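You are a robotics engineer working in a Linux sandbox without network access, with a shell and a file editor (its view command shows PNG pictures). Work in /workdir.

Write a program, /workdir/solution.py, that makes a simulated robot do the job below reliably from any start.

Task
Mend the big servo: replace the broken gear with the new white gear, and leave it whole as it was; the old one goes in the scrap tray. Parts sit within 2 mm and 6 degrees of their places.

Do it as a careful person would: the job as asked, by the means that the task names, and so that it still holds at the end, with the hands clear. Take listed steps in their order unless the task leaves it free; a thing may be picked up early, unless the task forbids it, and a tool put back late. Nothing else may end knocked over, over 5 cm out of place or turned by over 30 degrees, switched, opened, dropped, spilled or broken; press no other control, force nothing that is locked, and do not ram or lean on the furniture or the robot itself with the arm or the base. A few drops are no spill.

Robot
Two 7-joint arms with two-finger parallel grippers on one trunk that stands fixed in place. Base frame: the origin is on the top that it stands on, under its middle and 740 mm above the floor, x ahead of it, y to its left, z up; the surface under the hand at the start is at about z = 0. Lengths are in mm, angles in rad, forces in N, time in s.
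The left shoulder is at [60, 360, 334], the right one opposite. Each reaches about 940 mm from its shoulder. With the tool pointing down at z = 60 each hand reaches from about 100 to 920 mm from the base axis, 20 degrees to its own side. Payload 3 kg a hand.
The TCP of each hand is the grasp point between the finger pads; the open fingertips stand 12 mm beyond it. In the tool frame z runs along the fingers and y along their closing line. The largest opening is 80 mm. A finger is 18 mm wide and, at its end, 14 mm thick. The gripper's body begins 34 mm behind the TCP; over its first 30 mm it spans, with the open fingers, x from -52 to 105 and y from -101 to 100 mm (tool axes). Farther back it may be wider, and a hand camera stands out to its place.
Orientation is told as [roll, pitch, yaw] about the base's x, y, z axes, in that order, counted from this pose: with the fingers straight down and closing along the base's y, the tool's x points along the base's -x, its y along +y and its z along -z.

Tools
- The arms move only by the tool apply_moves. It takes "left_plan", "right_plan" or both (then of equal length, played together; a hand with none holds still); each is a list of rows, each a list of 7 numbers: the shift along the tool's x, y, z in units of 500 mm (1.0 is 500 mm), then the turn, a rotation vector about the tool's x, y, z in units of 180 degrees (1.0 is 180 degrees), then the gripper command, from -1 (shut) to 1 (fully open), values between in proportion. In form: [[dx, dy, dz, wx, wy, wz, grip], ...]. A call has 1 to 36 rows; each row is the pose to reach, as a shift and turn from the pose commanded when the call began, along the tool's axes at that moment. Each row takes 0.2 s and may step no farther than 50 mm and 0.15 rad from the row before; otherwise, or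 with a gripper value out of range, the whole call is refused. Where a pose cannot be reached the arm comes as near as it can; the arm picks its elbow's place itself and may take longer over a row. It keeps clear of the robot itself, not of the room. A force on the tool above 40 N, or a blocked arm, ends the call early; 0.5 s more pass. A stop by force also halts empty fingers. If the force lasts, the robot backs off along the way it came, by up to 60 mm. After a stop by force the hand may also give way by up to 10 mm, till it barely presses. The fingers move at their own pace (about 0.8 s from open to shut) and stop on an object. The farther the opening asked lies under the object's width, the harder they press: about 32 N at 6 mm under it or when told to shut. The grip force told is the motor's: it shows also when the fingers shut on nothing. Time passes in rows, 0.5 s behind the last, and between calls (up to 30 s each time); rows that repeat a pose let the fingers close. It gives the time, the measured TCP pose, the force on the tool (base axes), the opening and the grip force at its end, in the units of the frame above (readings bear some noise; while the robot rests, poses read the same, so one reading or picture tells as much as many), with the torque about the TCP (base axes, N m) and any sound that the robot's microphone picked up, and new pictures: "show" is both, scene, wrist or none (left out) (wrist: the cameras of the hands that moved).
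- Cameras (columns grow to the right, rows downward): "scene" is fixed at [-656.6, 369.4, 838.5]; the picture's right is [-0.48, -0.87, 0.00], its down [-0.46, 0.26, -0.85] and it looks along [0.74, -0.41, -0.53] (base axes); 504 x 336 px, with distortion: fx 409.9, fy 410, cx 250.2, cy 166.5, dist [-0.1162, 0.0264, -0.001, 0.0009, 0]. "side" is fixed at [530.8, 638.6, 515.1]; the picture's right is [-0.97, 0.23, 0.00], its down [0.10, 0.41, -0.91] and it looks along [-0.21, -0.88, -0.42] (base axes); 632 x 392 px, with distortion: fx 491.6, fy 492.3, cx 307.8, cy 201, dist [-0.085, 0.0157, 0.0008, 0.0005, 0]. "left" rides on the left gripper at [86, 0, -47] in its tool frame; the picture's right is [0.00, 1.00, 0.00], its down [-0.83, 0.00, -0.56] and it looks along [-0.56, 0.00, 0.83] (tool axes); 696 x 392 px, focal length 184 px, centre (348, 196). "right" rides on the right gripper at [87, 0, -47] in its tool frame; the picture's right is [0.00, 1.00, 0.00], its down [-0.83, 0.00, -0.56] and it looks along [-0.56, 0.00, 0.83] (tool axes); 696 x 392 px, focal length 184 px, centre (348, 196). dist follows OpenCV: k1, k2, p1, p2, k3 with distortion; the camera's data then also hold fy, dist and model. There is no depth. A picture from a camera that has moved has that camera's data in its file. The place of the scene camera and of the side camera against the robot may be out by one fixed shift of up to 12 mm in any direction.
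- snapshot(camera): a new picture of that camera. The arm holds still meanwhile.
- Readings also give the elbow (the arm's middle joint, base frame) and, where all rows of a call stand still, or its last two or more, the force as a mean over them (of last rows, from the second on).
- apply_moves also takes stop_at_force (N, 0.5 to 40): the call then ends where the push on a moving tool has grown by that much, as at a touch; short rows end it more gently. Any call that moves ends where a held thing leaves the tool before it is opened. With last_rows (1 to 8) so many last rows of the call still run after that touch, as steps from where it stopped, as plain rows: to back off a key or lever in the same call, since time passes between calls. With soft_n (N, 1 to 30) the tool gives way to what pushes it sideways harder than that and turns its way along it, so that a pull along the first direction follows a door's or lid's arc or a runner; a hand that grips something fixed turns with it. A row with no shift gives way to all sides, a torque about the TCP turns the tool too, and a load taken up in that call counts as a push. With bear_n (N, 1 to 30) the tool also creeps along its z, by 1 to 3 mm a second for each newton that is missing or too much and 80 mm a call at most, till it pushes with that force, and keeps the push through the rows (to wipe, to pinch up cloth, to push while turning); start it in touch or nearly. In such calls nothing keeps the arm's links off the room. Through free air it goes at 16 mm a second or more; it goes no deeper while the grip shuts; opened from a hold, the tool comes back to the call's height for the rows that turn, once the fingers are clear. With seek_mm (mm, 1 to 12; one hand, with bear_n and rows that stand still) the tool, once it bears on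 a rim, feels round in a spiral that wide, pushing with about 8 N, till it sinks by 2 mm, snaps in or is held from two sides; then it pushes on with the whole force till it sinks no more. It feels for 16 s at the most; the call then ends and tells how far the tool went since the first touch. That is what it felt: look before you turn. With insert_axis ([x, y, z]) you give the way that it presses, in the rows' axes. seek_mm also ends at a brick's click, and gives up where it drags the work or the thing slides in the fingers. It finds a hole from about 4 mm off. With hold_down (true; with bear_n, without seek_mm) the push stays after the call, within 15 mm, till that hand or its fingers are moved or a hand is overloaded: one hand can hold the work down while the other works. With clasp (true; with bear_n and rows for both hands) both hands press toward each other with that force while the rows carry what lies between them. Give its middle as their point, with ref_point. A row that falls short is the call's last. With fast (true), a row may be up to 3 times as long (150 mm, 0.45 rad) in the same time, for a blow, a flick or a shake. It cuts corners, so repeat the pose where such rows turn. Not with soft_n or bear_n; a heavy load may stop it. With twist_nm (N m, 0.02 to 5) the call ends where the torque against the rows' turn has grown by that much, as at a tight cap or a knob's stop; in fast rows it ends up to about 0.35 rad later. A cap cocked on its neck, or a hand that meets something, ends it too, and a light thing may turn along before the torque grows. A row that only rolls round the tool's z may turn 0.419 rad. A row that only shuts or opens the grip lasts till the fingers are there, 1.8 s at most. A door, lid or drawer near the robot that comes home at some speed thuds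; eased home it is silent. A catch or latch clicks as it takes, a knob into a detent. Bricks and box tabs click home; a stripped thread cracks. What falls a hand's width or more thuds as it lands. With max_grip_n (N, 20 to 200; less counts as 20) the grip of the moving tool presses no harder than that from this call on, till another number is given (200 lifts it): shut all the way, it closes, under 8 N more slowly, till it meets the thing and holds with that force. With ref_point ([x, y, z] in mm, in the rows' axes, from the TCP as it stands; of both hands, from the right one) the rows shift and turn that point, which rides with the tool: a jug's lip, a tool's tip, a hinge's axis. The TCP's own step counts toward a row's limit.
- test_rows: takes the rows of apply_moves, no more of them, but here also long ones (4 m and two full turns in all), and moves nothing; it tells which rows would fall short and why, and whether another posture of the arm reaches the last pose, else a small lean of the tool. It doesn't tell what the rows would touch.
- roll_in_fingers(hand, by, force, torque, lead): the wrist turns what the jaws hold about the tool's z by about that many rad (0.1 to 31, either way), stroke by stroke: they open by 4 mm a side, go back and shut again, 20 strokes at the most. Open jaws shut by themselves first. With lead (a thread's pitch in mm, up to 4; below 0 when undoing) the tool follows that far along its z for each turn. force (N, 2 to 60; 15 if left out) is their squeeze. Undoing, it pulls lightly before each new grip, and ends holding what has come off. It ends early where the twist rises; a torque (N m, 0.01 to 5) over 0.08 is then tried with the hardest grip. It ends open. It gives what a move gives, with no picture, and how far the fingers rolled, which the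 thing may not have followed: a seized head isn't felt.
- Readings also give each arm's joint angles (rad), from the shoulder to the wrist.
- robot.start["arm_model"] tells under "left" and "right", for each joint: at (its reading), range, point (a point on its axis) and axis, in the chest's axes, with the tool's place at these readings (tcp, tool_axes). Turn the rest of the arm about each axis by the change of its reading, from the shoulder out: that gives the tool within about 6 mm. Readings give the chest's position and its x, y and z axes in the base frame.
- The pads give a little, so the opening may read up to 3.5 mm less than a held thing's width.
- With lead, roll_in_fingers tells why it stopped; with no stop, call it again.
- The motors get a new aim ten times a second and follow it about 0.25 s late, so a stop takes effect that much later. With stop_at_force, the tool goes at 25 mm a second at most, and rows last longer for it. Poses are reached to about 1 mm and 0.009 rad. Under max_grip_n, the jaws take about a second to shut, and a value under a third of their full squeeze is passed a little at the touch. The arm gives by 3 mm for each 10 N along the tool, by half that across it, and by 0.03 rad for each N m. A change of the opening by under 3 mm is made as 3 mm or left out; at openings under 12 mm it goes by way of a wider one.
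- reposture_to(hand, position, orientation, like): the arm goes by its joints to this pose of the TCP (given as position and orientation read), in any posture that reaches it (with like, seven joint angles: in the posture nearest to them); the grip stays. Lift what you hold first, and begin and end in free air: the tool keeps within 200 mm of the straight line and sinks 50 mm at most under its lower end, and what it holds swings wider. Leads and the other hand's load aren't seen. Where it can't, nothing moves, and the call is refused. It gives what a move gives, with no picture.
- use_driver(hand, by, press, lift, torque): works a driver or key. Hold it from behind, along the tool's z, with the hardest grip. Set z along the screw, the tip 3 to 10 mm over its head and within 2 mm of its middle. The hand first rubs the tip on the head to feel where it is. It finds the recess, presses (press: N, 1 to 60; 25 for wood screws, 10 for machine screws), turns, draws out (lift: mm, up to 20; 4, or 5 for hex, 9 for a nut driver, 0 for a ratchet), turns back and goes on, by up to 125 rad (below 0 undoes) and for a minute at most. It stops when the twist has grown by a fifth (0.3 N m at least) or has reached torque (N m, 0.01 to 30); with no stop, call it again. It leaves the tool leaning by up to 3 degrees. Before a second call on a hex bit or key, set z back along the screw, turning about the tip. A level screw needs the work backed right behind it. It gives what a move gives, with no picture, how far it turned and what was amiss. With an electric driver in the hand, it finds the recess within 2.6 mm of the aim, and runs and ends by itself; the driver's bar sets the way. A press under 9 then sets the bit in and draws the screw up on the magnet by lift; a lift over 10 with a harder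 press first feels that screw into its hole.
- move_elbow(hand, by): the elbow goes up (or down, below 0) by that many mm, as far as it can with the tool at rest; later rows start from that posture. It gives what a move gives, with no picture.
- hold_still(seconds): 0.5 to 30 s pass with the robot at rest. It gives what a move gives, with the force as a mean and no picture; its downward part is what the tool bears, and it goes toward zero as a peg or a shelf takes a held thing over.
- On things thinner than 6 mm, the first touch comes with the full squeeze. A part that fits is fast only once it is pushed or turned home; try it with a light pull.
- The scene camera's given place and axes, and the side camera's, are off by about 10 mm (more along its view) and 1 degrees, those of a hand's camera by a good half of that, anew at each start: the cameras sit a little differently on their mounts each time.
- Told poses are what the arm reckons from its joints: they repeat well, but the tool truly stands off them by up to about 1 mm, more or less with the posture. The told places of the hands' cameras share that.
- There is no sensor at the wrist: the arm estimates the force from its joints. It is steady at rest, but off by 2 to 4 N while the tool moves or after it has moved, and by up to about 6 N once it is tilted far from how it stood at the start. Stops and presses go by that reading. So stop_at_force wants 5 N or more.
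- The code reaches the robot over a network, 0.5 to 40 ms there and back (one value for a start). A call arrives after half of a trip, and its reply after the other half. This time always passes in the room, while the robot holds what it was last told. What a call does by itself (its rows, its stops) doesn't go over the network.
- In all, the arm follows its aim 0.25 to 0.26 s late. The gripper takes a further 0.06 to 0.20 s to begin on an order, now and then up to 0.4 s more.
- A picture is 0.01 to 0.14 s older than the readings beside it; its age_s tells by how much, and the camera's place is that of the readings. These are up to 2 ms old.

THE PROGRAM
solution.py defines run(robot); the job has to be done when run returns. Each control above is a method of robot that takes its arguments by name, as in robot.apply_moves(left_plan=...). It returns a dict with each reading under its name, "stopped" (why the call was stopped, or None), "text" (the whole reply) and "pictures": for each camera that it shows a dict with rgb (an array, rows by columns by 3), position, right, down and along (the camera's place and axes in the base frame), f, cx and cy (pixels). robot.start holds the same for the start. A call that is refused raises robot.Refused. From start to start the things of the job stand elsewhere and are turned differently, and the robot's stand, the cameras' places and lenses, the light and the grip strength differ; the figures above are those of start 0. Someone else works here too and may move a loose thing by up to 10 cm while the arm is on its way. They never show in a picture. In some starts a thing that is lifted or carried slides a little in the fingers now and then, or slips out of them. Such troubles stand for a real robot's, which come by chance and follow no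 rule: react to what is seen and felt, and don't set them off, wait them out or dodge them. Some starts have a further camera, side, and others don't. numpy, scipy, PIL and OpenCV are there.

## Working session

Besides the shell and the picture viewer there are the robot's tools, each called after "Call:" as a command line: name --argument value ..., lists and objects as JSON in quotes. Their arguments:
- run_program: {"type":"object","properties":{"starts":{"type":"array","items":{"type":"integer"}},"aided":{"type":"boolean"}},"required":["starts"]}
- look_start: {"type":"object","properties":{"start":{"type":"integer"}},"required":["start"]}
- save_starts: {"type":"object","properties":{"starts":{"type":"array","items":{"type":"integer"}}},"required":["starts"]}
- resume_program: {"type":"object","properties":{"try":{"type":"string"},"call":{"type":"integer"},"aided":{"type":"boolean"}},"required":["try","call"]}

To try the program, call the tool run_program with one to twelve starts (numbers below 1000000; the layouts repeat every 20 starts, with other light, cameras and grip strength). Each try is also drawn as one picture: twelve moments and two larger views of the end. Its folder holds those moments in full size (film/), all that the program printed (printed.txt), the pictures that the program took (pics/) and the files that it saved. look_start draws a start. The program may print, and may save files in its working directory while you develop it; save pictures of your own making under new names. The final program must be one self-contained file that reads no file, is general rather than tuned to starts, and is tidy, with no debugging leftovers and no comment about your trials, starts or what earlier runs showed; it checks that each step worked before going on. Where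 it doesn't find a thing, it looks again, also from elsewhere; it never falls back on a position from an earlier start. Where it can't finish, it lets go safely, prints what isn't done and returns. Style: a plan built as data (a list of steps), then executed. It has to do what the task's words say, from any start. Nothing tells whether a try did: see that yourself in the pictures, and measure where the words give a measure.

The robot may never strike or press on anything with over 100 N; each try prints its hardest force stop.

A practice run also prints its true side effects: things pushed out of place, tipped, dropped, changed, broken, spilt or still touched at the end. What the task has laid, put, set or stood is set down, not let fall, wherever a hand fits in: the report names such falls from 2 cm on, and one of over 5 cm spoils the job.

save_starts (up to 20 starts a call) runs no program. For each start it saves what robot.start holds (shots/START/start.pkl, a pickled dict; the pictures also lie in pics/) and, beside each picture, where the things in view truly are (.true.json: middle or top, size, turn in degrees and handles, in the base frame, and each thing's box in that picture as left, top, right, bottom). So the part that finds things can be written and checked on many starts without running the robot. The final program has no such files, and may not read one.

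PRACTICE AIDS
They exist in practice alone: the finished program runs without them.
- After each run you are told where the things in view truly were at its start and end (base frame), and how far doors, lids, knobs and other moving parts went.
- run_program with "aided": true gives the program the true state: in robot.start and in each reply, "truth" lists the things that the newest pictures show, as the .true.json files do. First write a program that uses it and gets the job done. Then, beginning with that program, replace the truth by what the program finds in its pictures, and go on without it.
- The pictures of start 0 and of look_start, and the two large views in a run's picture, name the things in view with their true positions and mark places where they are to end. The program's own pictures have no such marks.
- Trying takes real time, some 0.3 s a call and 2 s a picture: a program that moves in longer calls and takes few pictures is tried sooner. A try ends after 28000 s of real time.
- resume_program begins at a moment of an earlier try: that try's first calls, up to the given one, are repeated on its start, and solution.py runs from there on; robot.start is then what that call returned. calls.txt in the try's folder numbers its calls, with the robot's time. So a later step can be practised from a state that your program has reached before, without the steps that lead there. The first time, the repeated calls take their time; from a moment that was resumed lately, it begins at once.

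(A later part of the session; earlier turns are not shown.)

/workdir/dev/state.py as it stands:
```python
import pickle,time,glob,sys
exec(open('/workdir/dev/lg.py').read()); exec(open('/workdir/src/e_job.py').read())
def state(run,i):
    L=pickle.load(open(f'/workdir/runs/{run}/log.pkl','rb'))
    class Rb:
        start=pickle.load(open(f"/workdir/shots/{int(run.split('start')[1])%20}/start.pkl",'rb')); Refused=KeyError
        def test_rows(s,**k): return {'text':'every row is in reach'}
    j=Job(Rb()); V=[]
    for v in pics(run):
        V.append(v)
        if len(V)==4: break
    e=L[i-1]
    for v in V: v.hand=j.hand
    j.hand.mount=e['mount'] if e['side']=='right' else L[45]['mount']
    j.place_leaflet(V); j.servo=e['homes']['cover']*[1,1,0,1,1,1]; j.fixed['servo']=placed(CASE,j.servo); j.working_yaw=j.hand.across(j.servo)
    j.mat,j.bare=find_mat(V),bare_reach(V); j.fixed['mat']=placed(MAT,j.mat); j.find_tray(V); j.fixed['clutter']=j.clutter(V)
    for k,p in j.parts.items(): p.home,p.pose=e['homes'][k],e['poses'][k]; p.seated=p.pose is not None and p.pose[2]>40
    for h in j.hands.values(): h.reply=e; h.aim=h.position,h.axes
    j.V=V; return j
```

```bash
cd /workdir && sed -n 330,626p src/e_job.py; cat dev/topple.py; cat dev/hooks.py
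```

```text
    def ways_to_hold(self, part, leans):
        """Grips on a loose part, each with the tool's yaw and lean and with how unwelcome it is."""
        if part.tilted:
            level = math.atan2(part.pose[TILT_Y], part.pose[TILT_X]) + math.pi / 2
            return [(WHEEL, level + half + skew, 0, 3 * abs(skew))
                    for half in (0, math.pi) for skew in np.arange(-2, 3) / 4]
        grips = [UPTURNED_WHEEL if part.upturned and part.grip is PINION else part.grip, *part.other_grips]
        return [(grip, self.natural_yaw(part, part.pose) + grip.skew + skew, lean,
                 0.5 * abs(skew) + 30 * abs(lean) + 4 * (grip in part.other_grips))
                for grip in grips for lean in leans
                for skew in np.radians(np.arange(-180, 180, 180 if part.boxy else 15 if lean else 7.5))]

    def choose_grip(self, part, leans):
        """The grip, aim and opening that leave the hand most room round a part; None if it cannot get at it."""
        if part.seated:
            point = placed(np.array([part.grip.along, 0, part.grip.height]), part.pose)
            return part.grip, (point, pointing(self.hand.across(self.servo))), part.grip.width + 12
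        points, options = self.obstacles(but=part), []
        points = points[np.linalg.norm(points[:, :2] - part.pose[:2], axis=1) < 300]
        for grip, yaw, lean, cost in self.ways_to_hold(part, leans):
            tip = placed(np.array([grip.along, 0, 2]), part.pose)
            tip[Z] = max(part.pose[Z] + grip.height - FINGERTIP, 2)
            axes = pointing(yaw, lean)
            aim = tip + 2.5 * abs(lean) * UP - axes @ [max(-15 * lean, -4.5), 0, FINGERTIP], axes
            higher = points[points[:, Z] > tip[Z] - 0.5]
            room, gap = max((min(clearance(higher, aim, grip.width + 2 * gap), gap), gap)
                            for gap in (16 if part.askew else 6, 4))
            if room > 0:
                options.append((cost - room, grip, aim, grip.width + 2 * gap))
        options.sort(key=lambda option: option[0])
        return next(((grip, aim, opening) for _, grip, aim, opening in options if self.can_sink_to(aim)), None)

    def take(self, part, grip, aim, opening):
        """Close on a part and lift it clear."""
        hand = self.hand
        lift = part.entry + 10 - part.seat if part.seated else HOVER
        part.seated = False     # so it is looked for if this fails
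        self.go(raised(aim, HOVER))
        hand.set_jaws(opening)
        if not (hand.move(raised(aim, 14), 5.0, stop_at_force=10) and hand.settle(raised(aim, 12))
                and hand.lower(aim[0][Z]) < 2):
            raise Setback(f"the fingers do not get round the {part.name}")
        hand.set_jaws(0)
        if not -2.5 < hand.width - grip.width < (9 if part.askew else 2.5):
            raise Setback(f"the fingers missed the {part.name}")
        self.hold = Hold(part, grip, hand)
        if hand.rise(4, step=1.5):
            hand.rise(lift - 4, step=6)
        self.check_hold()

    def turn_over(self):
        """Pass the held part to the other hand, which takes it from the far side and so the right way up."""
        giver, taker, hold = self.hand, self.hands[OTHER[self.hand.side]], self.hold
        self.go(giver.hanging)
        taker.set_jaws(hold.grip.width + 20)
        if giver.tip_to(giver.facing):
            goal = giver.position + giver.axes @ [hold.offset[X], 0, FINGERTIP + 1], taker.facing[1]
            if taker.tip_to(backed(goal, 50)) and taker.move(backed(goal, 25), 8.0) and taker.settle(backed(goal, 24)) \
                    and taker.move(backed(taker.aim, -24), 4.0, stop_at_force=10):
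                taker.set_jaws(0)
            hold.part.upturned = abs(taker.width - hold.grip.width) > 2.5
            self.hand, leaver = (giver, taker) if hold.part.upturned else (taker, giver)
            leaver.set_jaws(hold.grip.width + 20)
            leaver.move(backed(leaver.aim, 50), 10.0)
            leaver.tip_to(leaver.resting)
        self.hand.tip_to(self.hand.hanging)
        self.check_hold()

    def can_seat(self):
        """Whether the wrist can turn what it holds the right way round for the servo."""
        part = self.hold.part
        return not part.boxy or self.hand.comfortable(self.hold.aim_for(part.home))

    def fetch(self, part, side="right"):
        """End with a part upright in the given hand; the other hand brings it within reach if need be."""
        for _ in range(4):
            if not part.seated:
                self.locate(part)
            for leans, helper in itertools.product(((0,), LEANS), (side, OTHER[side])):
                self.use(helper)
                choice = self.choose_grip(part, leans)
                if choice:
                    break
            else:
                raise Setback(f"no hand gets at the {part.name}")
            self.take(part, *choice)
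            if helper == side and not self.hold.makeshift and self.can_seat():
                return
            self.shun(part.pose)
            if part.upturned and abs(self.hold.lean) < 0.1:
                self.turn_over()
            self.set_down(self.free_spot(self.hands[side]))
        raise Setback(f"the {part.name} does not come to lie level within reach")

    def let_go(self, pose):
        part, width = self.hold.part, self.hold.grip.width
        part.pose, self.hold = pose, None
        self.hand.set_jaws(width + 9)
        self.hand.rise(HOVER)

    def free_spot(self, *hands):
        """An aim that puts the held part on the bare table, well within reach and with room round it."""
        hand, hold, right = self.hand, self.hold, self.hands["right"]
        points = np.vstack([self.obstacles(), *(placed(part.shape, part.home) for part in self.parts.values())])
        tall, size = points[points[:, Z] > 40], np.ptp(hold.part.shape[:, X]) / 2
        sides = self.fixed["leaflet"][np.abs(LEAFLET[:, Y]) > LEAFLET_WIDTH / 2]
        spots, bare = TABLE[::10, ::10], self.bare[::10, ::10] - size
        usable = (bare > 8) & self.in_the_open(spots, 1.2) & ~within(spots, self.mat, MAT_SIZE)
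        options = []
        for spot, plain in zip(spots[usable], bare[usable]):
            apart, from_tall, from_sides = (np.linalg.norm(near[:, :2] - spot[:2], axis=1).min() - size
                                            for near in (points, tall, sides))
            leeway = min(each.leeway(spot) for each in (hand, right, *hands))
            from_left_arm = np.linalg.norm(spot[:2] - self.hands["left"].shoulder)
            ease = min(80, from_tall - 30, 2 * from_sides - 170, leeway - 35, spot[X] - 100, from_left_arm - 190)
            cramp = max(20 - plain, 25 - apart, 30 - from_tall, 30 - leeway)
            cost = 0.07 * np.linalg.norm(spot[:2] - hand.position[:2]) - ease - min(apart, 45) + 200 * (cramp > 0)
            if cramp < 15:
                options += [(cost + 8 * abs(swing), spot, swing) for swing in SWINGS]
        for _, spot, swing in sorted(options, key=lambda option: option[0]):
            pose = level_pose(*spot, hold.part.home[YAW] + swing)
            pose[:3] = placed(np.array([-hold.part.grip.along, 0, 0]), pose)
            position, axes = hold.aim_for(pose)
            aim = np.r_[position[:2], max(hold.height, FINGERTIP + 0.7)], axes
            again = spot + hold.part.grip.height * UP, pointing(self.natural_yaw(hold.part, pose))
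            if right.comfortable(again) and min(clearance(tall, each, WIDEST) for each in (aim, again)) > ROOM \
                    and self.can_sink_to(aim):
                return aim
        raise Trouble(f"there is no free spot for the {hold.part.name}")

    def shun(self, pose):
        """Set nothing down near this place any more."""
        self.bare[np.linalg.norm(TABLE[..., :2] - pose[:2], axis=-1) < 50] = 0

    def set_down(self, aim):
        hand = self.hand
        self.go(raised(aim, HOVER))
        hand.move(raised(aim, 9), 5.0, stop_at_force=10)
        self.check_hold()
        left = hand.position[Z] - aim[0][Z]
        if left < 12:
            left = hand.lower(aim[0][Z])
        self.check_hold()
        pose = self.hold.pose_at((hand.position, hand.axes))
        if left > 6 and abs(left - self.hold.early) > 2:    # as early as before: it has slid in the fingers
            self.hold.early = left
            self.shun(pose)
            raise Setback(f"something is in the way of the {self.hold.part.name}")
        self.let_go(pose)

    def recover(self):
        """After a setback: get the fingers clear, and empty."""
        hand = self.hand
        if self.hold is None:
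            hand.set_jaws(max(hand.opening, hand.width + 14))
        hand.rise(40, step=8)
        hand.raise_elbow()
        self.check_hold()
        if self.hold:
            self.set_down(self.free_spot())

    def unload(self):
        """Where no free spot was found: let what is held down on whatever lies under it."""
        if self.hold:
            self.hand.lower(self.hold.height)
            self.let_go(self.hold.pose_at(self.hand.aim))

    # -------- the steps

    def take_off(self, name):
        part = self.parts[name]
        self.fetch(part)
        self.set_down(self.free_spot())
        self.locate(part)
        if part.seated:
            raise Setback(f"the {name} is still on the servo")

    def tray_aims(self, part, hand):
        """The aims at which a hand puts a part in the tray, those with most room first."""
        points = self.obstacles(but=part)
        aims = [(point, pointing(self.tray[YAW] + yaw)) for yaw in np.radians(np.arange(0, 360, 15))
                for point in placed(lattice((0, -12, 12), (0, -8, 8), TRAY_FLOOR + part.grip.height), self.tray)]
        rooms = [(clearance(points, aim, part.grip.width + 9), aim) for aim in aims
                 if hand.comfortable(aim) and hand.leeway(aim[0]) > 25]
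        return [aim for room, aim in sorted(rooms, key=lambda option: -option[0]) if room > 5]

    def in_tray(self, part):
        """Look where the tray stands, and whether a part lies in it."""
        self.use("right")
        self.hand.set_jaws(WIDEST)
        looks = (self.look_down(self.tray[:3], self.working_yaw + swing, (170, 200), (-0.15, 0.15))
                 for swing in (0, 1.5, -1.5))
        if not any(self.find_tray(views) for views in looks):
            raise Setback("the tray is not in sight")
        if part.seated:
            return False
        self.locate(part)
        return within(part.pose[:3], self.tray, TRAY_FLOOR_SIZE)

    def scrap(self, name):
        part = self.parts[name]
        if self.in_tray(part):
            return
        self.fetch(part, "right" if self.tray_aims(part, self.hand) else "left")
        aim = next((aim for aim in self.tray_aims(part, self.hand) if self.can_sink_to(aim)), None)
        if aim is None:
            raise Setback("the hand does not reach into the tray")
        self.set_down(aim)
        if not self.in_tray(part):
            raise Setback(f"the {name} is not in the tray")

    def put_on(self, name):
        part, hand = self.parts[name], self.hands["right"]
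        self.fetch(part)
        aim = self.hold.aim_for(part.home)
        if not part.boxy and (part.pattern is None or not self.can_sink_to(aim)):
            axes = pointing(self.working_yaw)
            aim = part.home[:3] - axes @ self.hold.offset, axes
        over = raised(aim, part.entry - part.seat + 5)
        self.go(raised(over, 10))
        self.feel_on(part, aim, over)
        hand.relax()
        self.check_hold()
        self.let_go(part.home)
        hand.set_jaws(WIDEST)
        part.seated = self.sits(part)
        if not part.seated:
            raise Setback(f"the {name} does not sit in its place")

    def feel_on(self, part, aim, over):
        """Lower the held part on its pin, a little to one side or the other where it catches."""
        hand, stops = self.hand, []
        hand.heard = ""
        for along, across in FEELS:
            hand.settle((over[0] + axes_of(self.servo) @ [along, across, 0], over[1]))
            self.check_hold()
            left = hand.lower(aim[0][Z] + (1.5 if part.snaps else 0.3))
            # A part that has slid in the fingers comes home early, but at the same height each time.
            slid = left < min(6.5, part.entry - part.seat - 3) and any(abs(left - stop) < 0.6 for stop in stops)
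            if (left < 3.5 or slid) and (not part.snaps or self.press_home()):
                return
            stops.append(left)
            hand.rise(over[0][Z] - hand.position[Z], step=5)
            self.check_hold()
        raise Setback(f"the {part.name} does not go on its pin")

    def press_home(self):
        hand = self.hand
        for _ in range(12):
            if "snap" in hand.heard or hand.force[Z] > 32 or not hand.rise(-1.2, step=0.6):
                break
        return "snap" in hand.heard


PLAN = [
    ("survey the bench", Job.survey),
    ("find the white gear", Job.find_new, "white gear"),
    ("take the disc off", Job.take_off, "disc"),
    ("take the cover off", Job.take_off, "cover"),
    ("take the output gear off", Job.take_off, "output gear"),
    ("take the brass gear off", Job.take_off, "brass gear"),
    ("put the broken gear in the tray", Job.scrap, "broken gear"),
    ("put the white gear on", Job.put_on, "white gear"),
    ("put the brass gear back", Job.put_on, "brass gear"),
    ("put the output gear back", Job.put_on, "output gear"),
    ("put the cover back", Job.put_on, "cover"),
    ("put the disc back", Job.put_on, "disc"),
    ("see that the broken gear is still in the tray", Job.scrap, "broken gear"),
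    ("clear the hands", Job.rest),
]
TRIES = 6


def insist(job, step, arguments):
    """Do a step, and again after each setback."""
    for attempt in range(TRIES):
        try:
            if attempt:
                job.recover()
            return step(job, *arguments)
        except Setback as setback:
            print("setback:", setback)
    raise Trouble("too many setbacks")


def run(robot):
    job = Job(robot)
    for index, (title, step, *arguments) in enumerate(PLAN):
        try:
            insist(job, step, arguments)
        except Exception as trouble:    # whatever the cause, end with the hands empty and clear
            print(f"Stopped: {trouble}. Not done:", "; ".join(title for title, *_ in PLAN[index:]))
            for last_step in (job.recover, job.unload, job.rest):
                    last_step()
            return
    print("The servo is mended.")

# ======== practice: knock the output gear or the cover over, several times ========
import random
_take_off = Job.take_off
BUSY = []
def both(j, n): return [(j.rec.truth[k]['centre'], j.rec.truth[k]['tilt']) for k in (('output gear', 'ball bearing') if n != 'cover' else ('gear cover',))]
def scatter(self, part, rnd):
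    self.fetch(part); hand = self.hand
    pts = np.vstack([self.obstacles()]); size = np.ptp(part.shape[:, X]) / 2
    for k in range(3000):
        r, a = rnd.uniform(*RING), rnd.uniform(0, 6.28)
        spot = self.servo[:3] + [r * math.cos(a), r * math.sin(a) + 17, 0]
        pose = level_pose(*spot, rnd.uniform(0, 6.28)); pose[:3] = placed(np.array([-part.grip.along, 0, 0]), pose)
        p, ax = self.hold.aim_for(pose); aim = np.r_[p[:2], max(self.hold.height, 12.7)], ax
        if spot[X] > 90 and self.in_the_open(spot, 1.2) and not within(spot, self.mat, MAT_SIZE) and np.linalg.norm(pts[:, :2] - spot[:2], axis=1).min() > size + 25 and self.room(pts, aim) > 5 and self.can_sink_to(aim):
            self.set_down(aim); self.locate(part); return
    self.set_down(self.free_spot()); self.locate(part)
def knock(self, part, rnd):
    mid = placed(np.array([part.grip.along, 0, 0]), part.pose); keep = part.pose.copy()
    for k in range(8):
        yaw = keep[YAW] + rnd.choice((0, math.pi)) if part.boxy else rnd.uniform(0, 6.28)
        pose = level_pose(*mid, yaw)
        try:
            self.roll(part, _choose(self, part, pose, Fall(0, 0, [((18, 29), (31, 29.5), (42, 26), (49, 19.5), (70, 19.5)) if part.boxy else ((4, 24), (14, 25.5), (26, 24), (36, 19), (58, 19))])))
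        except Setback: raise
        except Trouble: continue
        if part.boxy and rnd.random() < 0.5:
            self.use('right'); self.hand.set_jaws(80); self.look_down(part.pose[:3], self.working_yaw, (150, 180))
            c = np.array(self.rec.truth['gear cover']['centre'], float) * [1, 1, 0]
            with contextlib.suppress(Trouble): self.roll(part, _choose(self, part, level_pose(*placed(np.array([0, 14.5, 16]), level_pose(*c, yaw)), yaw), Fall(1.57, 16, [SIDE_STROKE])))
        break
    part.pose = level_pose(*mid[:2] + [rnd.uniform(-25, 25), rnd.uniform(-25, 25)], yaw=keep[YAW])
def tip(self, part, rnd):
    hand = self.hand
    for k in range(4):
        choice = self.choose_grip(part, (-0.4,))
        if choice and self.hand.leeway(part.pose[:3]) > 90: break
        scatter(self, part, rnd)
    else: key('  >> no grip'); return
    self.take(part, *choice)
    for k in range(4000):
        r, a = rnd.uniform(RING[0], RING[0] + 20 + k / 15), rnd.uniform(0, 6.28)
        goal = self.servo[:3] + [r * math.cos(a), r * math.sin(a) + 17, 44], pointing(rnd.uniform(-3.14, 3.14), 1.1)
        if self.in_the_open(goal[0] + [50, 0, 0], 1.2) and self.room(self.obstacles(), goal) > ROOM and hand.leeway(backed(goal, 207)[0]) > 60 and self.way(goal): break
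    else: key('  >> no tipping aim'); self.set_down(self.free_spot()); return
    self.go(goal); hand.set_jaws(24); hand.play([hand.aim] * 5); self.hold = None; hand.rise(50)
    part.pose = level_pose(*goal[0][:2] + [rnd.uniform(-35, 35), rnd.uniform(-35, 35)], yaw=part.pose[YAW])
def take_off(self, name):
    rnd = random.Random(int(self.rec.start['pictures']['right']['rgb'].sum()) + len(LOG))
    _take_off(self, name)
    part = self.parts[name]
    while EPISODES.get(name):
        EPISODES[name] -= 1
        if part.boxy: scatter(self, part, rnd); knock(self, part, rnd)
        else: tip(self, part, rnd)
        BUSY.append(1)
        try: self.locate(part); key('  >> STANDS', both(self, name))
        finally: BUSY.clear()
    if SHORT and name == 'output gear': PLAN[:] = []; raise Trouble('done')
_choose = Job.choose_stroke
def choose(self, part, pose, fall):
    b = both(self, part.name); c = placed((14.5 if part.boxy else 12) * UP, pose)
    try: aims = _choose(self, part, pose, fall)
    except Trouble as t: key('  >> roll failed', t, b, 'rel', (c - self.servo[:3]).round()); raise
    key('  >> roll', self.hand.side[0], '%.1f' % fall.tilt, 'dir %+.0f' % np.sign((aims[1][0] - aims[0][0]) @ axes_of(pose * [1, 1, 1, 0, 0, 1])[:, 1]), 'skew %d' % math.degrees(wrap(yaw_of(aims[0][1]) - pose[YAW])), 'was', [x[1] for x in b], 'err', (c - b[0][0]).round()[:2], 'rel', (c - self.servo[:3]).round()[:2])
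    return aims
Job.choose_stroke = choose
wrapm(Job, 'fall_fits', lambda r, j, p, pt, reach: print('  fits', reach, [('%.2f' % s, round(f.tilt, 1), placed(12 * UP, q).round().tolist()) for s, q, f in r[:1 + 2 * (reach > 0)]], both(j, p.name)))
_search = Job.search
Job.search = lambda self, part, reach, swing: _search(self, part, 0 if QUICK and BUSY else reach, swing)
for i, s in enumerate(PLAN):
    if s[1] is _take_off: PLAN[i] = (s[0], take_off, *s[2:])
_run2 = run
def run(robot):
    _run2(robot); builtins.print(*KEY, sep='\n')
SHORT, QUICK, RING, EPISODES = True, True, (80, 200), {'cover': 0, 'output gear': 4}


# ======== practice hooks ========
import pickle, sys, time, traceback, builtins
NAMES = {'disc': 'servo disc', 'cover': 'gear cover'}
LOG = []
STD = ('time:', 'left_', 'right_', 'chest', 'head pan', 'left joints allow', 'right joints allow', 'stops so far', 'hardest press')
OUT = []; KEY = []
def print(*a):
    OUT.append(f'[{len(LOG)}] ' + ' '.join(str(x) for x in a))
def key(*a):
    print(*a); KEY.append(OUT[-1])
class Rec:
    def __init__(s, robot):
        s._r = robot; s.start = robot.start; s.Refused = robot.Refused; s.truth = {}; s.job = None; s.note(robot.start); s.rel = None; s.seen = {}; s.lastheld = {}
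    def note(s, r):
        for t in r.get('truth') or []:
            if 'centre' in t: s.truth[t['name']] = t
    def __getattr__(s, name):
        def call(**kw):
            r = getattr(s._r, name)(**kw)
            if name == 'test_rows':
                if 'every row' not in r['text']: print('      test', len(list(kw.values())[0]), r['text'][r['text'].find('(row'):].split(';')[0])
                return r
            old = dict(s.truth); s.note(r); j = s.job; r0 = r
            side = kw.get('hand') or kw.get('camera') or ('left' if 'left_plan' in kw else 'right'); hand = j.hands[side]
            if name == 'snapshot': r = {**hand.reply, 'stopped': None, **r}
            e = {k: v for k, v in r.items() if k not in ('pictures', 'text')}
            f = sys._getframe(1); st = []
            while f and f.f_code.co_name != 'insist':
                if f.f_code.co_name[0] != '<': st.append(f.f_code.co_name)
                f = f.f_back
            load = j.hold.part.name if j.hold else None
            e.update(call=name, stack=st[::-1], load=load, side=side, mount=hand.mount.copy(), aim=hand.aim,
                     poses={k: None if p.pose is None else p.pose.copy() for k, p in j.parts.items()},
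                     homes={k: p.home for k, p in j.parts.items()}, hold=j.hold and (j.hold.offset, j.hold.axes))
            e['pictures'] = {k: {**p, 'rgb': cv2.imencode('.png', p['rgb'])[1]} for k, p in (r.get('pictures') or {}).items()}
            LOG.append(e)
            for l in r['text'].split('\n'):
                if l and not l.startswith(STD) and name not in ('snapshot', 'move_elbow') and not l.startswith('stopped in'): print('   >>', l[:150])
            if name == 'reposture_to' and 0: print('   elbow', r[side + '_elbow'], 'off', (np.array(r[side + '_joint angles']) - kw['like']).round(2), (np.array(r[side + '_position']) - kw['position']).round(1), 'dt %.1f' % (r['time'] - LOG[-2]['time']), 'dev %.1f' % max(np.linalg.norm(hand.arm.skeleton(hand.joints + t * (np.array(r[side + '_joint angles']) - hand.joints))[2][0] - kw['position']) for t in (.3, .5, .7)))
            if r.get('stopped'): print('   STOP', r['stopped'].split(';')[0][-70:], r[side + '_position'], '/'.join(st[::-1]))
            held = NAMES.get(load, load)
            now = {t['name'] for t in r.get('truth') or []}
            for k, t in s.truth.items():
                if k in old and k != held and s.seen.get(k, 0) > s.lastheld.get(k, -1) and not (k == 'ball bearing' and held == 'output gear'):
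                    d = np.array(t['centre']) - old[k]['centre']
                    if np.abs(d).max() > 2 or abs(t['tilt'] - old[k]['tilt']) > 3: print('   MOVED', k, old[k]['centre'], '->', t['centre'], 'tilt', t['tilt'], 'tcp', r[side + '_position'], '/'.join(st[::-1]))
            for k in now: s.seen[k] = len(LOG)
            if held: s.lastheld[held] = len(LOG)
            if held == 'output gear': s.lastheld['ball bearing'] = len(LOG)
            if 'turn_over' in st: s.rel = None
            elif held in now:
                R = Rotation.from_euler('xyz', r[side + '_orientation']).as_matrix() @ TOOL_DOWN
                rel = np.r_[(np.array(s.truth[held]['centre']) - r[side + '_position']) @ R, s.truth[held]['tilt'] / 3]
                if s.rel is None: s.rel = rel
                if np.abs(rel - s.rel).max() > 1.6:
                    print('   SLID', held, s.rel.round(1), '->', rel.round(1), 'tilt', s.truth[held]['tilt'], 'tcp', r[side + '_position'], 'w', r[side + '_gripper_width'], '/'.join(st[::-1])); s.rel = rel
            elif held is None: s.rel = None
            return r0
        return call
_run, _init = run, Job.__init__
def init(self, robot):
    robot.job = self; self.rec = robot; _init(self, robot)
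Job.__init__ = init
def fmt(p): return None if p is None else '(%.1f %.1f %.1f | %.0f %.0f %.1f)' % (*p[:3], *np.degrees(p[3:]))
def wrapm(owner, name, after):
    f = getattr(owner, name) if owner else globals()[name]
    def g(*a, **k):
        r = f(*a, **k); after(r, *a); return r
    g.__code__ = g.__code__.replace(co_name='<w>')
    if owner: setattr(owner, name, g)
    else: globals()[name] = g
def tr(job, part):
    t = job.rec.truth.get(NAMES.get(part.name, part.name))
    if not t: return ''
    c = np.array(t['centre'][:2]) + (17 * np.array([math.cos(math.radians(t['yaw'])), math.sin(math.radians(t['yaw']))]) if part.boxy else 0)
    return 'true (%.0f %.0f %.0f | %d %.0f)' % (*c, t['foot_top_z'][0], t['tilt'], t['yaw'])
wrapm(Job, 'inspect', lambda r, j, p, g, *a: print('  inspect', p.name, r, fmt(p.pose) if r else 'guess ' + fmt(g), tr(j, p)))
wrapm(Job, 'search', lambda r, j, p, reach, sw: (not r or reach > 200) and print('  >> Search', p.name, reach, r))
wrapm(Job, 'learn_mount', lambda r, j, v: print('  mount', j.hand.mount.round(3), fmt(j.servo), fmt(j.parts['disc'].home)))
wrapm(Job, 'take', lambda r, j, p, *a: print('  took', p.name, j.hand.side, 'w', j.hand.width, j.hold.offset.round(1)))
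wrapm(Job, 'let_go', lambda r, j, p: print('  let go', fmt(p)))
wrapm(Job, 'find_tray', lambda r, j, v: print('  tray', r, len(v), fmt(j.tray)))
wrapm(Job, 'sits', lambda r, j, p: print('  sits', p.name, r, tr(j, p)))
wrapm(Hand, 'lower', lambda r, h, z: r and print('  lower left %.1f' % r, h.position, h.force))
wrapm(View, 'find_mark', lambda r, v, m, w, n, reach: reach == 6 and print('  mark', (r[0] - n).round(1), round(r[1], 2)))
_insist = insist
def insist(job, step, arguments):
    print(step.__name__, *arguments)
    try: return _insist(job, step, arguments)
    except Trouble: raise
    except Exception: print('Error', traceback.format_exc()[-900:]); raise
def run(robot):
    rec = Rec(robot); t0 = time.process_time()
    try: _run(rec)
    except Exception: print(traceback.format_exc()[-900:])
    pickle.dump(LOG, open('log.pkl', 'wb'))
    open('out.txt', 'w').write('\n'.join(OUT) + '\n')
    builtins.print('calls', len(LOG), 'cpu %.0f' % (time.process_time() - t0), 'setbacks', sum('setback:' in l for l in OUT), '|', OUT[-1][:110])
```

```bash
cd /workdir; ls runs | tail -12; cat dev/q54.py; for d in runs/058_*; do echo == $d; grep -E '>>|setback|Stopped|MOVED' $d/out.txt | cut -c1-220 | tail -25; done
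```

```text
056_start360
056_start369
056_start377
056_start385
057_start360
057_start369
057_start377
057_start385
058_start360
058_start369
058_start377
058_start385
import pickle,sys,numpy as np
run,name=sys.argv[1],sys.argv[2]; L=pickle.load(open(f'runs/{run}/log.pkl','rb'))
for i in range(int(sys.argv[3]),int(sys.argv[4])+1):
    e=L[i-1]; s=e['side']; t={x['name']:x for x in e.get('truth') or []}
    if e['call']=='snapshot': continue
    print(i,e[s+'_position'],np.round(e[s+'_contact_force']),[(t[k]['centre'],t[k]['tilt']) for k in name.split(',') if k in t],'/'.join(e['stack'][-3:-1]),(e['stopped'] or '')[-40:])
== runs/058_start360
[64]    >> heard: pop, pop
[65]    >> heard: snap
[94]    >> heard: pop
[173]   >> Search output gear 0 False
[205]   >> roll failed no hand gets at the fallen output gear [([169.0, -4.0, 8.0], 117), ([169.0, -5.0, 9.0], 123)] rel [-84.  63.   8.]
[205] Stopped: no hand gets at the fallen output gear. Not done: take the output gear off; take the brass gear off; put the broken gear in the tray; put the white gear on; put the brass gear back; put the output gear bac
== runs/058_start369
[56]    >> heard: pop
[86]    >> heard: pop
[159]    >> right hand out of reach, approached as far as the arm can: row 13 (row 13: the arm would meet the robot's body; short by 20.0 mm and 0.052 rad)
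[159] setback: the right hand was stopped on its way
[339]   >> no tipping aim
[353]   >> STANDS [([341.0, 300.0, 12.0], 0), ([340.0, 300.0, 8.0], 0)]
[421]   >> Search output gear 0 False
[445]   >> roll failed no hand gets at the fallen output gear [([-12.0, 121.0, 8.0], 117), ([-11.0, 120.0, 9.0], 122)] rel [-215.  138.    8.]
[445] Stopped: no hand gets at the fallen output gear. Not done: take the output gear off; take the brass gear off; put the broken gear in the tray; put the white gear on; put the brass gear back; put the output gear bac
== runs/058_start377
[58]    >> heard: pop
[90]    >> heard: pop
[177]   >> Search output gear 0 False
[209]   >> roll r 2.0 dir +1 skew 0 was [117, 124] err [ 2. -1.] rel [77. 53.]
[226]    MOVED output gear [278.0, 37.0, 8.0] -> [276.0, 23.0, 12.0] tilt 0 tcp [272.7, -0.3, 33.5] take_off/locate/stand_up/roll/move/play
[226]    MOVED ball bearing [278.0, 35.0, 9.0] -> [276.0, 23.0, 8.0] tilt 0 tcp [272.7, -0.3, 33.5] take_off/locate/stand_up/roll/move/play
[235]   >> STANDS [([276.0, 23.0, 12.0], 0), ([276.0, 23.0, 8.0], 0)]
[273]   >> Search output gear 0 False
[307]   >> roll r 2.0 dir +1 skew 0 was [117, 123] err [ 1. -1.] rel [93. 47.]
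[323]    MOVED output gear [295.0, 31.0, 8.0] -> [295.0, 10.0, 12.0] tilt 0 tcp [296.8, -7.4, 33.2] take_off/locate/stand_up/roll/move/play
[323]    MOVED ball bearing [295.0, 29.0, 9.0] -> [295.0, 10.0, 8.0] tilt 0 tcp [296.8, -7.4, 33.2] take_off/locate/stand_up/roll/move/play
[332]   >> STANDS [([295.0, 10.0, 12.0], 0), ([295.0, 10.0, 8.0], 0)]
[370]   >> Search output gear 0 False
[402]   >> roll r 2.0 dir +1 skew 0 was [117, 123] err [-2.  0.] rel [68. 50.]
[423]    MOVED output gear [273.0, 32.0, 8.0] -> [271.0, 13.0, 12.0] tilt 0 tcp [270.2, 60.4, 63.0] take_off/locate/stand_up/search/look_down/look_from/look
[423]    MOVED ball bearing [272.0, 30.0, 9.0] -> [277.0, 45.0, 3.0] tilt 180 tcp [270.2, 60.4, 63.0] take_off/locate/stand_up/search/look_down/look_from/look
[427]   >> STANDS [([271.0, 13.0, 12.0], 0), ([277.0, 45.0, 3.0], 180)]
[447] setback: the fingers missed the output gear
[466] setback: the fingers missed the output gear
[486] setback: the fingers missed the output gear
[504] setback: the fingers missed the output gear
[526] setback: the fingers missed the output gear
[546] setback: the fingers missed the output gear
[546] Stopped: too many setbacks. Not done: take the output gear off; take the brass gear off; put the broken gear in the tray; put the white gear on; put the brass gear back; put the output gear back; put the cover back
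== runs/058_start385
[57]    >> heard: pop
[88]    >> heard: pop
[166]   >> Search output gear 0 False
[198]   >> roll failed no hand gets at the fallen output gear [([325.0, 15.0, 8.0], 117), ([324.0, 13.0, 9.0], 121)] rel [74. 31.  8.]
[198] Stopped: no hand gets at the fallen output gear. Not done: take the output gear off; take the brass gear off; put the broken gear in the tray; put the white gear on; put the brass gear back; put the output gear bac
```

```bash
cd /workdir && python3 dev/q54.py 058_start377 'output gear,ball bearing' 203 229; echo; python3 dev/q54.py 058_start377 'output gear,ball bearing' 402 424; cat dev/q55.py; ls runs/058_start377 runs/058_start377/pics | head -20
```

```text
204 [265.9, 103.7, 61.8] [-1. -0.  0.] [([278.0, 37.0, 8.0], 117), ([278.0, 35.0, 9.0], 124)] go/travel 
206 [272.5, 105.2, 61.6] [-0. -0.  0.] [([278.0, 37.0, 8.0], 117), ([278.0, 35.0, 9.0], 124)] go/travel 
208 [236.2, 85.3, 61.6] [-1.  0.  1.] [([278.0, 37.0, 8.0], 117), ([278.0, 35.0, 9.0], 124)] go/travel 
210 [278.9, 29.6, 71.5] [ 0.  1. -1.] [([278.0, 37.0, 8.0], 117), ([278.0, 35.0, 9.0], 124)] go/travel 
211 [278.9, 29.7, 71.5] [ 0.  1. -1.] [([278.0, 37.0, 8.0], 117), ([278.0, 35.0, 9.0], 124)] roll/set_jaws 
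212 [278.7, 29.8, 45.9] [-2.  0. -1.] [([278.0, 37.0, 8.0], 117), ([278.0, 35.0, 9.0], 124)] roll/move 
213 [278.8, 29.7, 45.0] [-2. -0. -2.] [([278.0, 37.0, 8.0], 117), ([278.0, 35.0, 9.0], 124)] settle/move 
214 [278.9, 29.7, 45.1] [-2. -0. -2.] [([278.0, 37.0, 8.0], 117), ([278.0, 35.0, 9.0], 124)] settle/move 
215 [279.5, 29.2, 44.0] [-2.  0. -2.] [([278.0, 37.0, 8.0], 117), ([278.0, 35.0, 9.0], 124)] settle/move 
216 [279.0, 29.7, 44.1] [-2.  0. -1.] [([278.0, 37.0, 8.0], 117), ([278.0, 35.0, 9.0], 124)] settle/move 
217 [278.6, 29.7, 45.2] [-2. -0. -1.] [([278.0, 37.0, 8.0], 117), ([278.0, 35.0, 9.0], 124)] settle/move 
218 [278.7, 29.6, 42.8] [-2.  0. -1.] [([278.0, 37.0, 8.0], 117), ([278.0, 35.0, 9.0], 124)] rise/move 
219 [278.7, 29.5, 41.2] [-2. -0. -0.] [([278.0, 37.0, 8.0], 117), ([278.0, 35.0, 9.0], 124)] rise/move 
220 [279.0, 29.7, 38.8] [-2.  0. -0.] [([278.0, 37.0, 8.0], 117), ([278.0, 35.0, 9.0], 124)] rise/move 
221 [279.1, 29.6, 36.9] [-1.  0.  1.] [([278.0, 37.0, 8.0], 117), ([278.0, 35.0, 9.0], 124)] rise/move 
222 [279.5, 29.7, 36.7] [-1. -1.  6.] [([278.0, 37.0, 8.0], 117), ([278.0, 35.0, 9.0], 125)] rise/move 
223 [279.1, 29.7, 36.7] [-1. -2.  8.] [([278.0, 37.0, 8.0], 117), ([278.0, 35.0, 9.0], 125)] rise/move 
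224 [279.3, 29.8, 36.7] [-1. -1.  3.] [([278.0, 37.0, 8.0], 117), ([278.0, 35.0, 9.0], 125)] rise/move 
225 [279.7, 29.9, 36.7] [-1. -2.  8.] [([278.0, 37.0, 8.0], 117), ([278.0, 35.0, 9.0], 125)] roll/move 
226 [272.7, -0.3, 33.5] [-2.  1. -1.] [([276.0, 23.0, 12.0], 0), ([276.0, 23.0, 8.0], 0)] roll/move 
227 [269.5, -17.5, 33.1] [-1.  1. -1.] [([276.0, 23.0, 12.0], 0), ([276.0, 23.0, 8.0], 0)] roll/move 
228 [268.8, -17.9, 68.2] [ 1.  1. -0.] [([276.0, 23.0, 12.0], 0), ([276.0, 23.0, 8.0], 0)] rise/move 
229 [268.8, -17.8, 68.0] [1. 1. 0.] [([276.0, 23.0, 12.0], 0), ([276.0, 23.0, 8.0], 0)] stand_up/set_jaws 

403 [271.3, 25.1, 72.0] [-2. -1.  0.] [] go/travel 
404 [270.6, 25.6, 71.8] [-1. -1.  0.] [] roll/set_jaws 
405 [270.4, 25.4, 46.4] [-0.  0. -0.] [] roll/move 
406 [271.8, 26.2, 44.7] [-1.  0. -0.] [] settle/move 
407 [271.4, 25.0, 44.4] [-1.  1. -0.] [] settle/move 
408 [270.5, 25.5, 44.4] [-1.  0. -0.] [] settle/move 
409 [270.9, 26.4, 44.6] [-1.  0. -1.] [] settle/move 
410 [271.3, 24.8, 44.5] [-0.  0. -0.] [] settle/move 
411 [271.5, 25.2, 42.1] [-1. -0. -0.] [] rise/move 
412 [271.6, 25.1, 40.8] [-1. -0. -2.] [] rise/move 
413 [271.5, 25.1, 38.5] [-1.  0. -1.] [] rise/move 
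414 [271.7, 25.4, 36.9] [-1.  0.  1.] [] rise/move 
415 [271.7, 25.6, 36.8] [-3. -2.  8.] [] rise/move 
416 [271.7, 25.6, 37.0] [-1.  0. -0.] [] rise/move 
417 [271.8, 25.7, 36.8] [-3. -2.  7.] [] roll/move 
418 [272.6, -4.3, 34.3] [-0.  0.  0.] [] roll/move 
419 [272.0, -23.0, 33.3] [-1.  2.  0.] [] roll/move 
420 [271.4, -23.4, 68.9] [-2.  1. -0.] [] rise/move 
421 [271.6, -23.1, 68.7] [-2.  2. -0.] [] stand_up/set_jaws 
422 [270.2, 60.4, 63.0] [-1. -1. -1.] [] go/travel 
424 [255.7, 109.0, 59.3] [-1. -0. -0.] [([271.0, 13.0, 12.0], 0), ([277.0, 45.0, 3.0], 180)] go/travel 
exec(open('/workdir/dev/state.py').read())
for run,i in eval(sys.argv[1]):
    j=state(run,i); p=j.parts['output gear']; V=[v for v in pics(run) if v.i<=i]
    t=[v.truth['output gear'] for v in V if 'output gear' in v.truth][-1]
    best=max((likeliest_fall(V[k:k+4],p,np.r_[t['centre'][:2],0.]) for k in (-12,-8) ),key=lambda f:f[0]); sc,pose,fall=best
    print(run,'%.2f'%sc,pose.round(1),'servo',j.servo[:2].round(), 'leaflet', j.leaflet.round(1))
    foot=level_pose(*pose[:2],0,pose[YAW]); j.hand.opening=80
    for skew in range(0,360,30):
        aims=[(placed(np.array([0,y,z+12]),foot),pointing(pose[YAW]+math.radians(skew))) for y,z in fall.strokes[0]]
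        R={k:round(min(clearance(pts,a,0) for a in aims)) for k,pts in {**j.fixed,'robot':ROBOT+300*UP,**{q.name[:5]:placed(q.shape,q.pose) for q in j.others(p)}}.items()}
        print('  ',skew,{k:v for k,v in R.items() if v<6},[bool(h.comfortable(aims[0]) and h.comfortable(aims[-1])) for h in j.hands.values()],j.way(raised(aims[0],HOVER),*aims,raised(aims[-1],HOVER)) is not None)
runs/058_start377:
calls.txt
film
film.png
log.pkl
out.txt
pics
printed.txt
solution.py

runs/058_start377/pics:
000_left.json
000_left.png
000_right.json
000_right.png
000_scene.json
000_scene.png
000_side.json
000_side.png
011_right.json
```

```bash
cd /workdir && for d in runs/055_* runs/056_* runs/057_*; do echo == $d; grep -E '>> (roll|STANDS|no )|Stopped' $d/out.txt | cut -c1-150 | tail -14; done; grep -n "shift = hand.aim" runs/05[5-8]_start360/solution.py; grep -n "OUTPUT_FALLS =" runs/05[5-8]_start360/solution.py
```

```text
== runs/055_start360
[130]   >> no tipping aim
[130] Stopped: none. Not done: take the cover off; take the output gear off; take the brass gear off; put the broken gear in the tray; put the white g
== runs/055_start363
[186] Stopped: no hand gets at the fallen output gear. Not done: take the output gear off; take the brass gear off; put the broken gear in the tray; p
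== runs/055_start366
[125]   >> no grip
[125] Stopped: none. Not done: take the output gear off; take the brass gear off; put the broken gear in the tray; put the white gear on; put the bras
== runs/055_start369
[117]   >> no grip
[117] Stopped: none. Not done: take the cover off; take the output gear off; take the brass gear off; put the broken gear in the tray; put the white g
== runs/055_start372
[108]   >> no grip
[108] Stopped: none. Not done: take the cover off; take the output gear off; take the brass gear off; put the broken gear in the tray; put the white g
== runs/055_start373
[208] Stopped: no hand gets at the fallen output gear. Not done: take the output gear off; take the brass gear off; put the broken gear in the tray; p
== runs/055_start375
[99]   >> no grip
[99] Stopped: none. Not done: take the cover off; take the output gear off; take the brass gear off; put the broken gear in the tray; put the white ge
== runs/055_start383
[186]   >> rolled right [([398.0, -166.0, 15.0], 180)]
[229] Stopped: the cover is not to be found. Not done: take the cover off; take the output gear off; take the brass gear off; put the broken gear in t
== runs/056_start360
[259]   >> rolled r 3.1 skew 90 was [180] err [-0.  0.] rel [ 109. -202.]
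[316]   >> rolled r 1.6 skew 90 was [90] err [4. 1.] rel [ 128. -222.]
[374]   >> rolled r 1.6 skew 90 was [90] err [ 1. -2.] rel [ 126. -226.]
[431]   >> rolled r 1.6 skew 89 was [90] err [ 1. -2.] rel [ 128. -228.]
[491]   >> rolled r 1.6 skew 90 was [90] err [-1. -0.] rel [ 126. -227.]
[497] Stopped: the cover is not to be found. Not done: take the cover off; take the output gear off; take the brass gear off; put the broken gear in t
== runs/056_start369
[273]   >> rolled r 1.6 skew 60 was [180] err [ 7. -5.] rel [-90.  77.]
[330]   >> rolled r 1.6 skew 89 was [90] err [0. 2.] rel [-106.  112.]
[386]   >> rolled r 1.6 skew 90 was [90] err [2. 3.] rel [-104.  111.]
[446]   >> rolled r 1.6 skew 90 was [90] err [2. 2.] rel [-105.  112.]
[507]   >> rolled r 1.6 skew 90 was [90] err [-1.  2.] rel [-108.  110.]
[512] Stopped: the cover is not to be found. Not done: take the cover off; take the output gear off; take the brass gear off; put the broken gear in t
== runs/056_start377
[317]   >> roll failed no hand gets at the fallen cover [([288.0, -152.0, 15.0], 180)] rel [  85. -135.   15.]
[317] Stopped: no hand gets at the fallen cover. Not done: take the cover off; take the output gear off; take the brass gear off; put the broken gear 
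== runs/056_start385
[222]   >> roll failed no hand gets at the fallen cover [([170.0, 100.0, 15.0], 180)] rel [-83. 117.  15.]
[222] Stopped: no hand gets at the fallen cover. Not done: take the cover off; take the output gear off; take the brass gear off; put the broken gear 
== runs/057_start360
[244]   >> roll r 3.1 dir +1 skew 90 was [180] err [-1.  1.] rel [ 101. -193.]
[301]   >> roll r 1.6 dir +1 skew 90 was [90] err [1. 1.] rel [  91. -169.]
[330]   >> STANDS [([332.0, -212.0, 15.0], 0)]
[479]   >> roll l 3.1 dir +1 skew 90 was [180] err [ 1. -0.] rel [  34. -142.]
[541]   >> roll l 1.6 dir +1 skew 90 was [90] err [-1. -1.] rel [  14. -163.]
[605]   >> roll l 1.6 dir +1 skew 90 was [90] err [ 2. -2.] rel [  17. -165.]
[638]   >> STANDS [([252.0, -245.0, 15.0], 0)]
[740]   >> STANDS [([320.0, 52.0, 12.0], 0), ([320.0, 53.0, 8.0], 0)]
[819]   >> STANDS [([384.0, -103.0, 12.0], 0), ([384.0, -103.0, 8.0], 0)]
[888]   >> STANDS [([153.0, 53.0, 12.0], 0), ([153.0, 53.0, 8.0], 0)]
[888] Stopped: done. Not done: 
== runs/057_start369
[216]   >> roll r 1.6 dir +1 skew 90 was [90] err [ 1. -0.] rel [-106.  141.]
[246]   >> STANDS [([84.0, 145.0, 15.0], 0)]
[371]   >> roll r 1.6 dir +1 skew 0 was [90] err [ 3. -1.] rel [-102.  198.]
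[452] Stopped: the cover is not to be found. Not done: take the cover off; take the output gear off; take the brass gear off; put the broken gear in t
== runs/057_start377
[226]   >> roll r 3.1 dir -1 skew 180 was [180] err [ 1. -0.] rel [111.  37.]
[290]   >> roll r 1.6 dir +1 skew 0 was [90] err [3. 3.] rel [118.  66.]
[316]   >> STANDS [([326.0, 76.0, 15.0], 0)]
[413]   >> roll r 1.6 dir -1 skew 0 was [90] err [1. 0.] rel [105.  28.]
[475]   >> roll r 3.1 dir -1 skew 0 was [180] err [-1. -1.] rel [94. 41.]
[536]   >> roll r 1.6 dir +1 skew -180 was [90] err [0. 3.] rel [77. 64.]
[566]   >> STANDS [([266.0, 66.0, 19.0], 21)]
[661]   >> STANDS [([88.0, 107.0, 12.0], 0), ([88.0, 107.0, 8.0], 0)]
[731]   >> STANDS [([123.0, 144.0, 12.0], 0), ([123.0, 144.0, 8.0], 0)]
[800]   >> STANDS [([325.0, 82.0, 12.0], 0), ([325.0, 82.0, 8.0], 0)]
[800] Stopped: done. Not done: 
== runs/057_start385
[207]   >> roll r 1.6 dir +1 skew 30 was [90] err [1. 2.] rel [  67. -127.]
[238]   >> STANDS [([333.0, -121.0, 15.0], 0)]
[378]   >> roll l 3.1 dir -1 skew 0 was [180] err [0. 0.] rel [   5. -153.]
[439]   >> roll r 1.6 dir +1 skew 90 was [90] err [2. 1.] rel [  26. -136.]
[467]   >> STANDS [([295.0, -141.0, 15.0], 0)]
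[604]   >> STANDS [([362.0, -5.0, 12.0], 0), ([362.0, -5.0, 8.0], 0)]
[668]   >> STANDS [([166.0, 44.0, 12.0], 0), ([166.0, 44.0, 8.0], 0)]
[746]   >> STANDS [([99.0, 108.0, 12.0], 0), ([99.0, 108.0, 8.0], 0)]
[746] Stopped: done. Not done: 
runs/055_start360/solution.py:1143:            shift = hand.aim[0] - aims[0][0] - 2 * UP
runs/056_start360/solution.py:1134:            shift = hand.aim[0] - stroke[0] - 2 * UP
runs/057_start360/solution.py:1142:            shift = hand.aim[0] - first - 2 * UP
runs/058_start360/solution.py:1142:            shift = hand.aim[0] - first - 3 * UP
runs/055_start360/solution.py:684:OUTPUT_FALLS = Fall(0, 0), Fall(2.04, 13.5, ((-14, 24.5), (16, 24.5), (33, 24.5)))
runs/056_start360/solution.py:684:OUTPUT_FALLS = Fall(0, 0), Fall(2.04, 13.5, ((-4, 24.5), (26, 24.5), (44, 24.5)))
runs/057_start360/solution.py:686:OUTPUT_FALLS = Fall(0, 0), Fall(2.04, 13.5, ([(-4, 24.5), (26, 24.5), (44, 24.5)],))
runs/058_start360/solution.py:686:OUTPUT_FALLS = Fall(0, 0), Fall(2.04, 13.5, ([(-4, 24.5), (26, 24.5), (44, 24.5)],))
```

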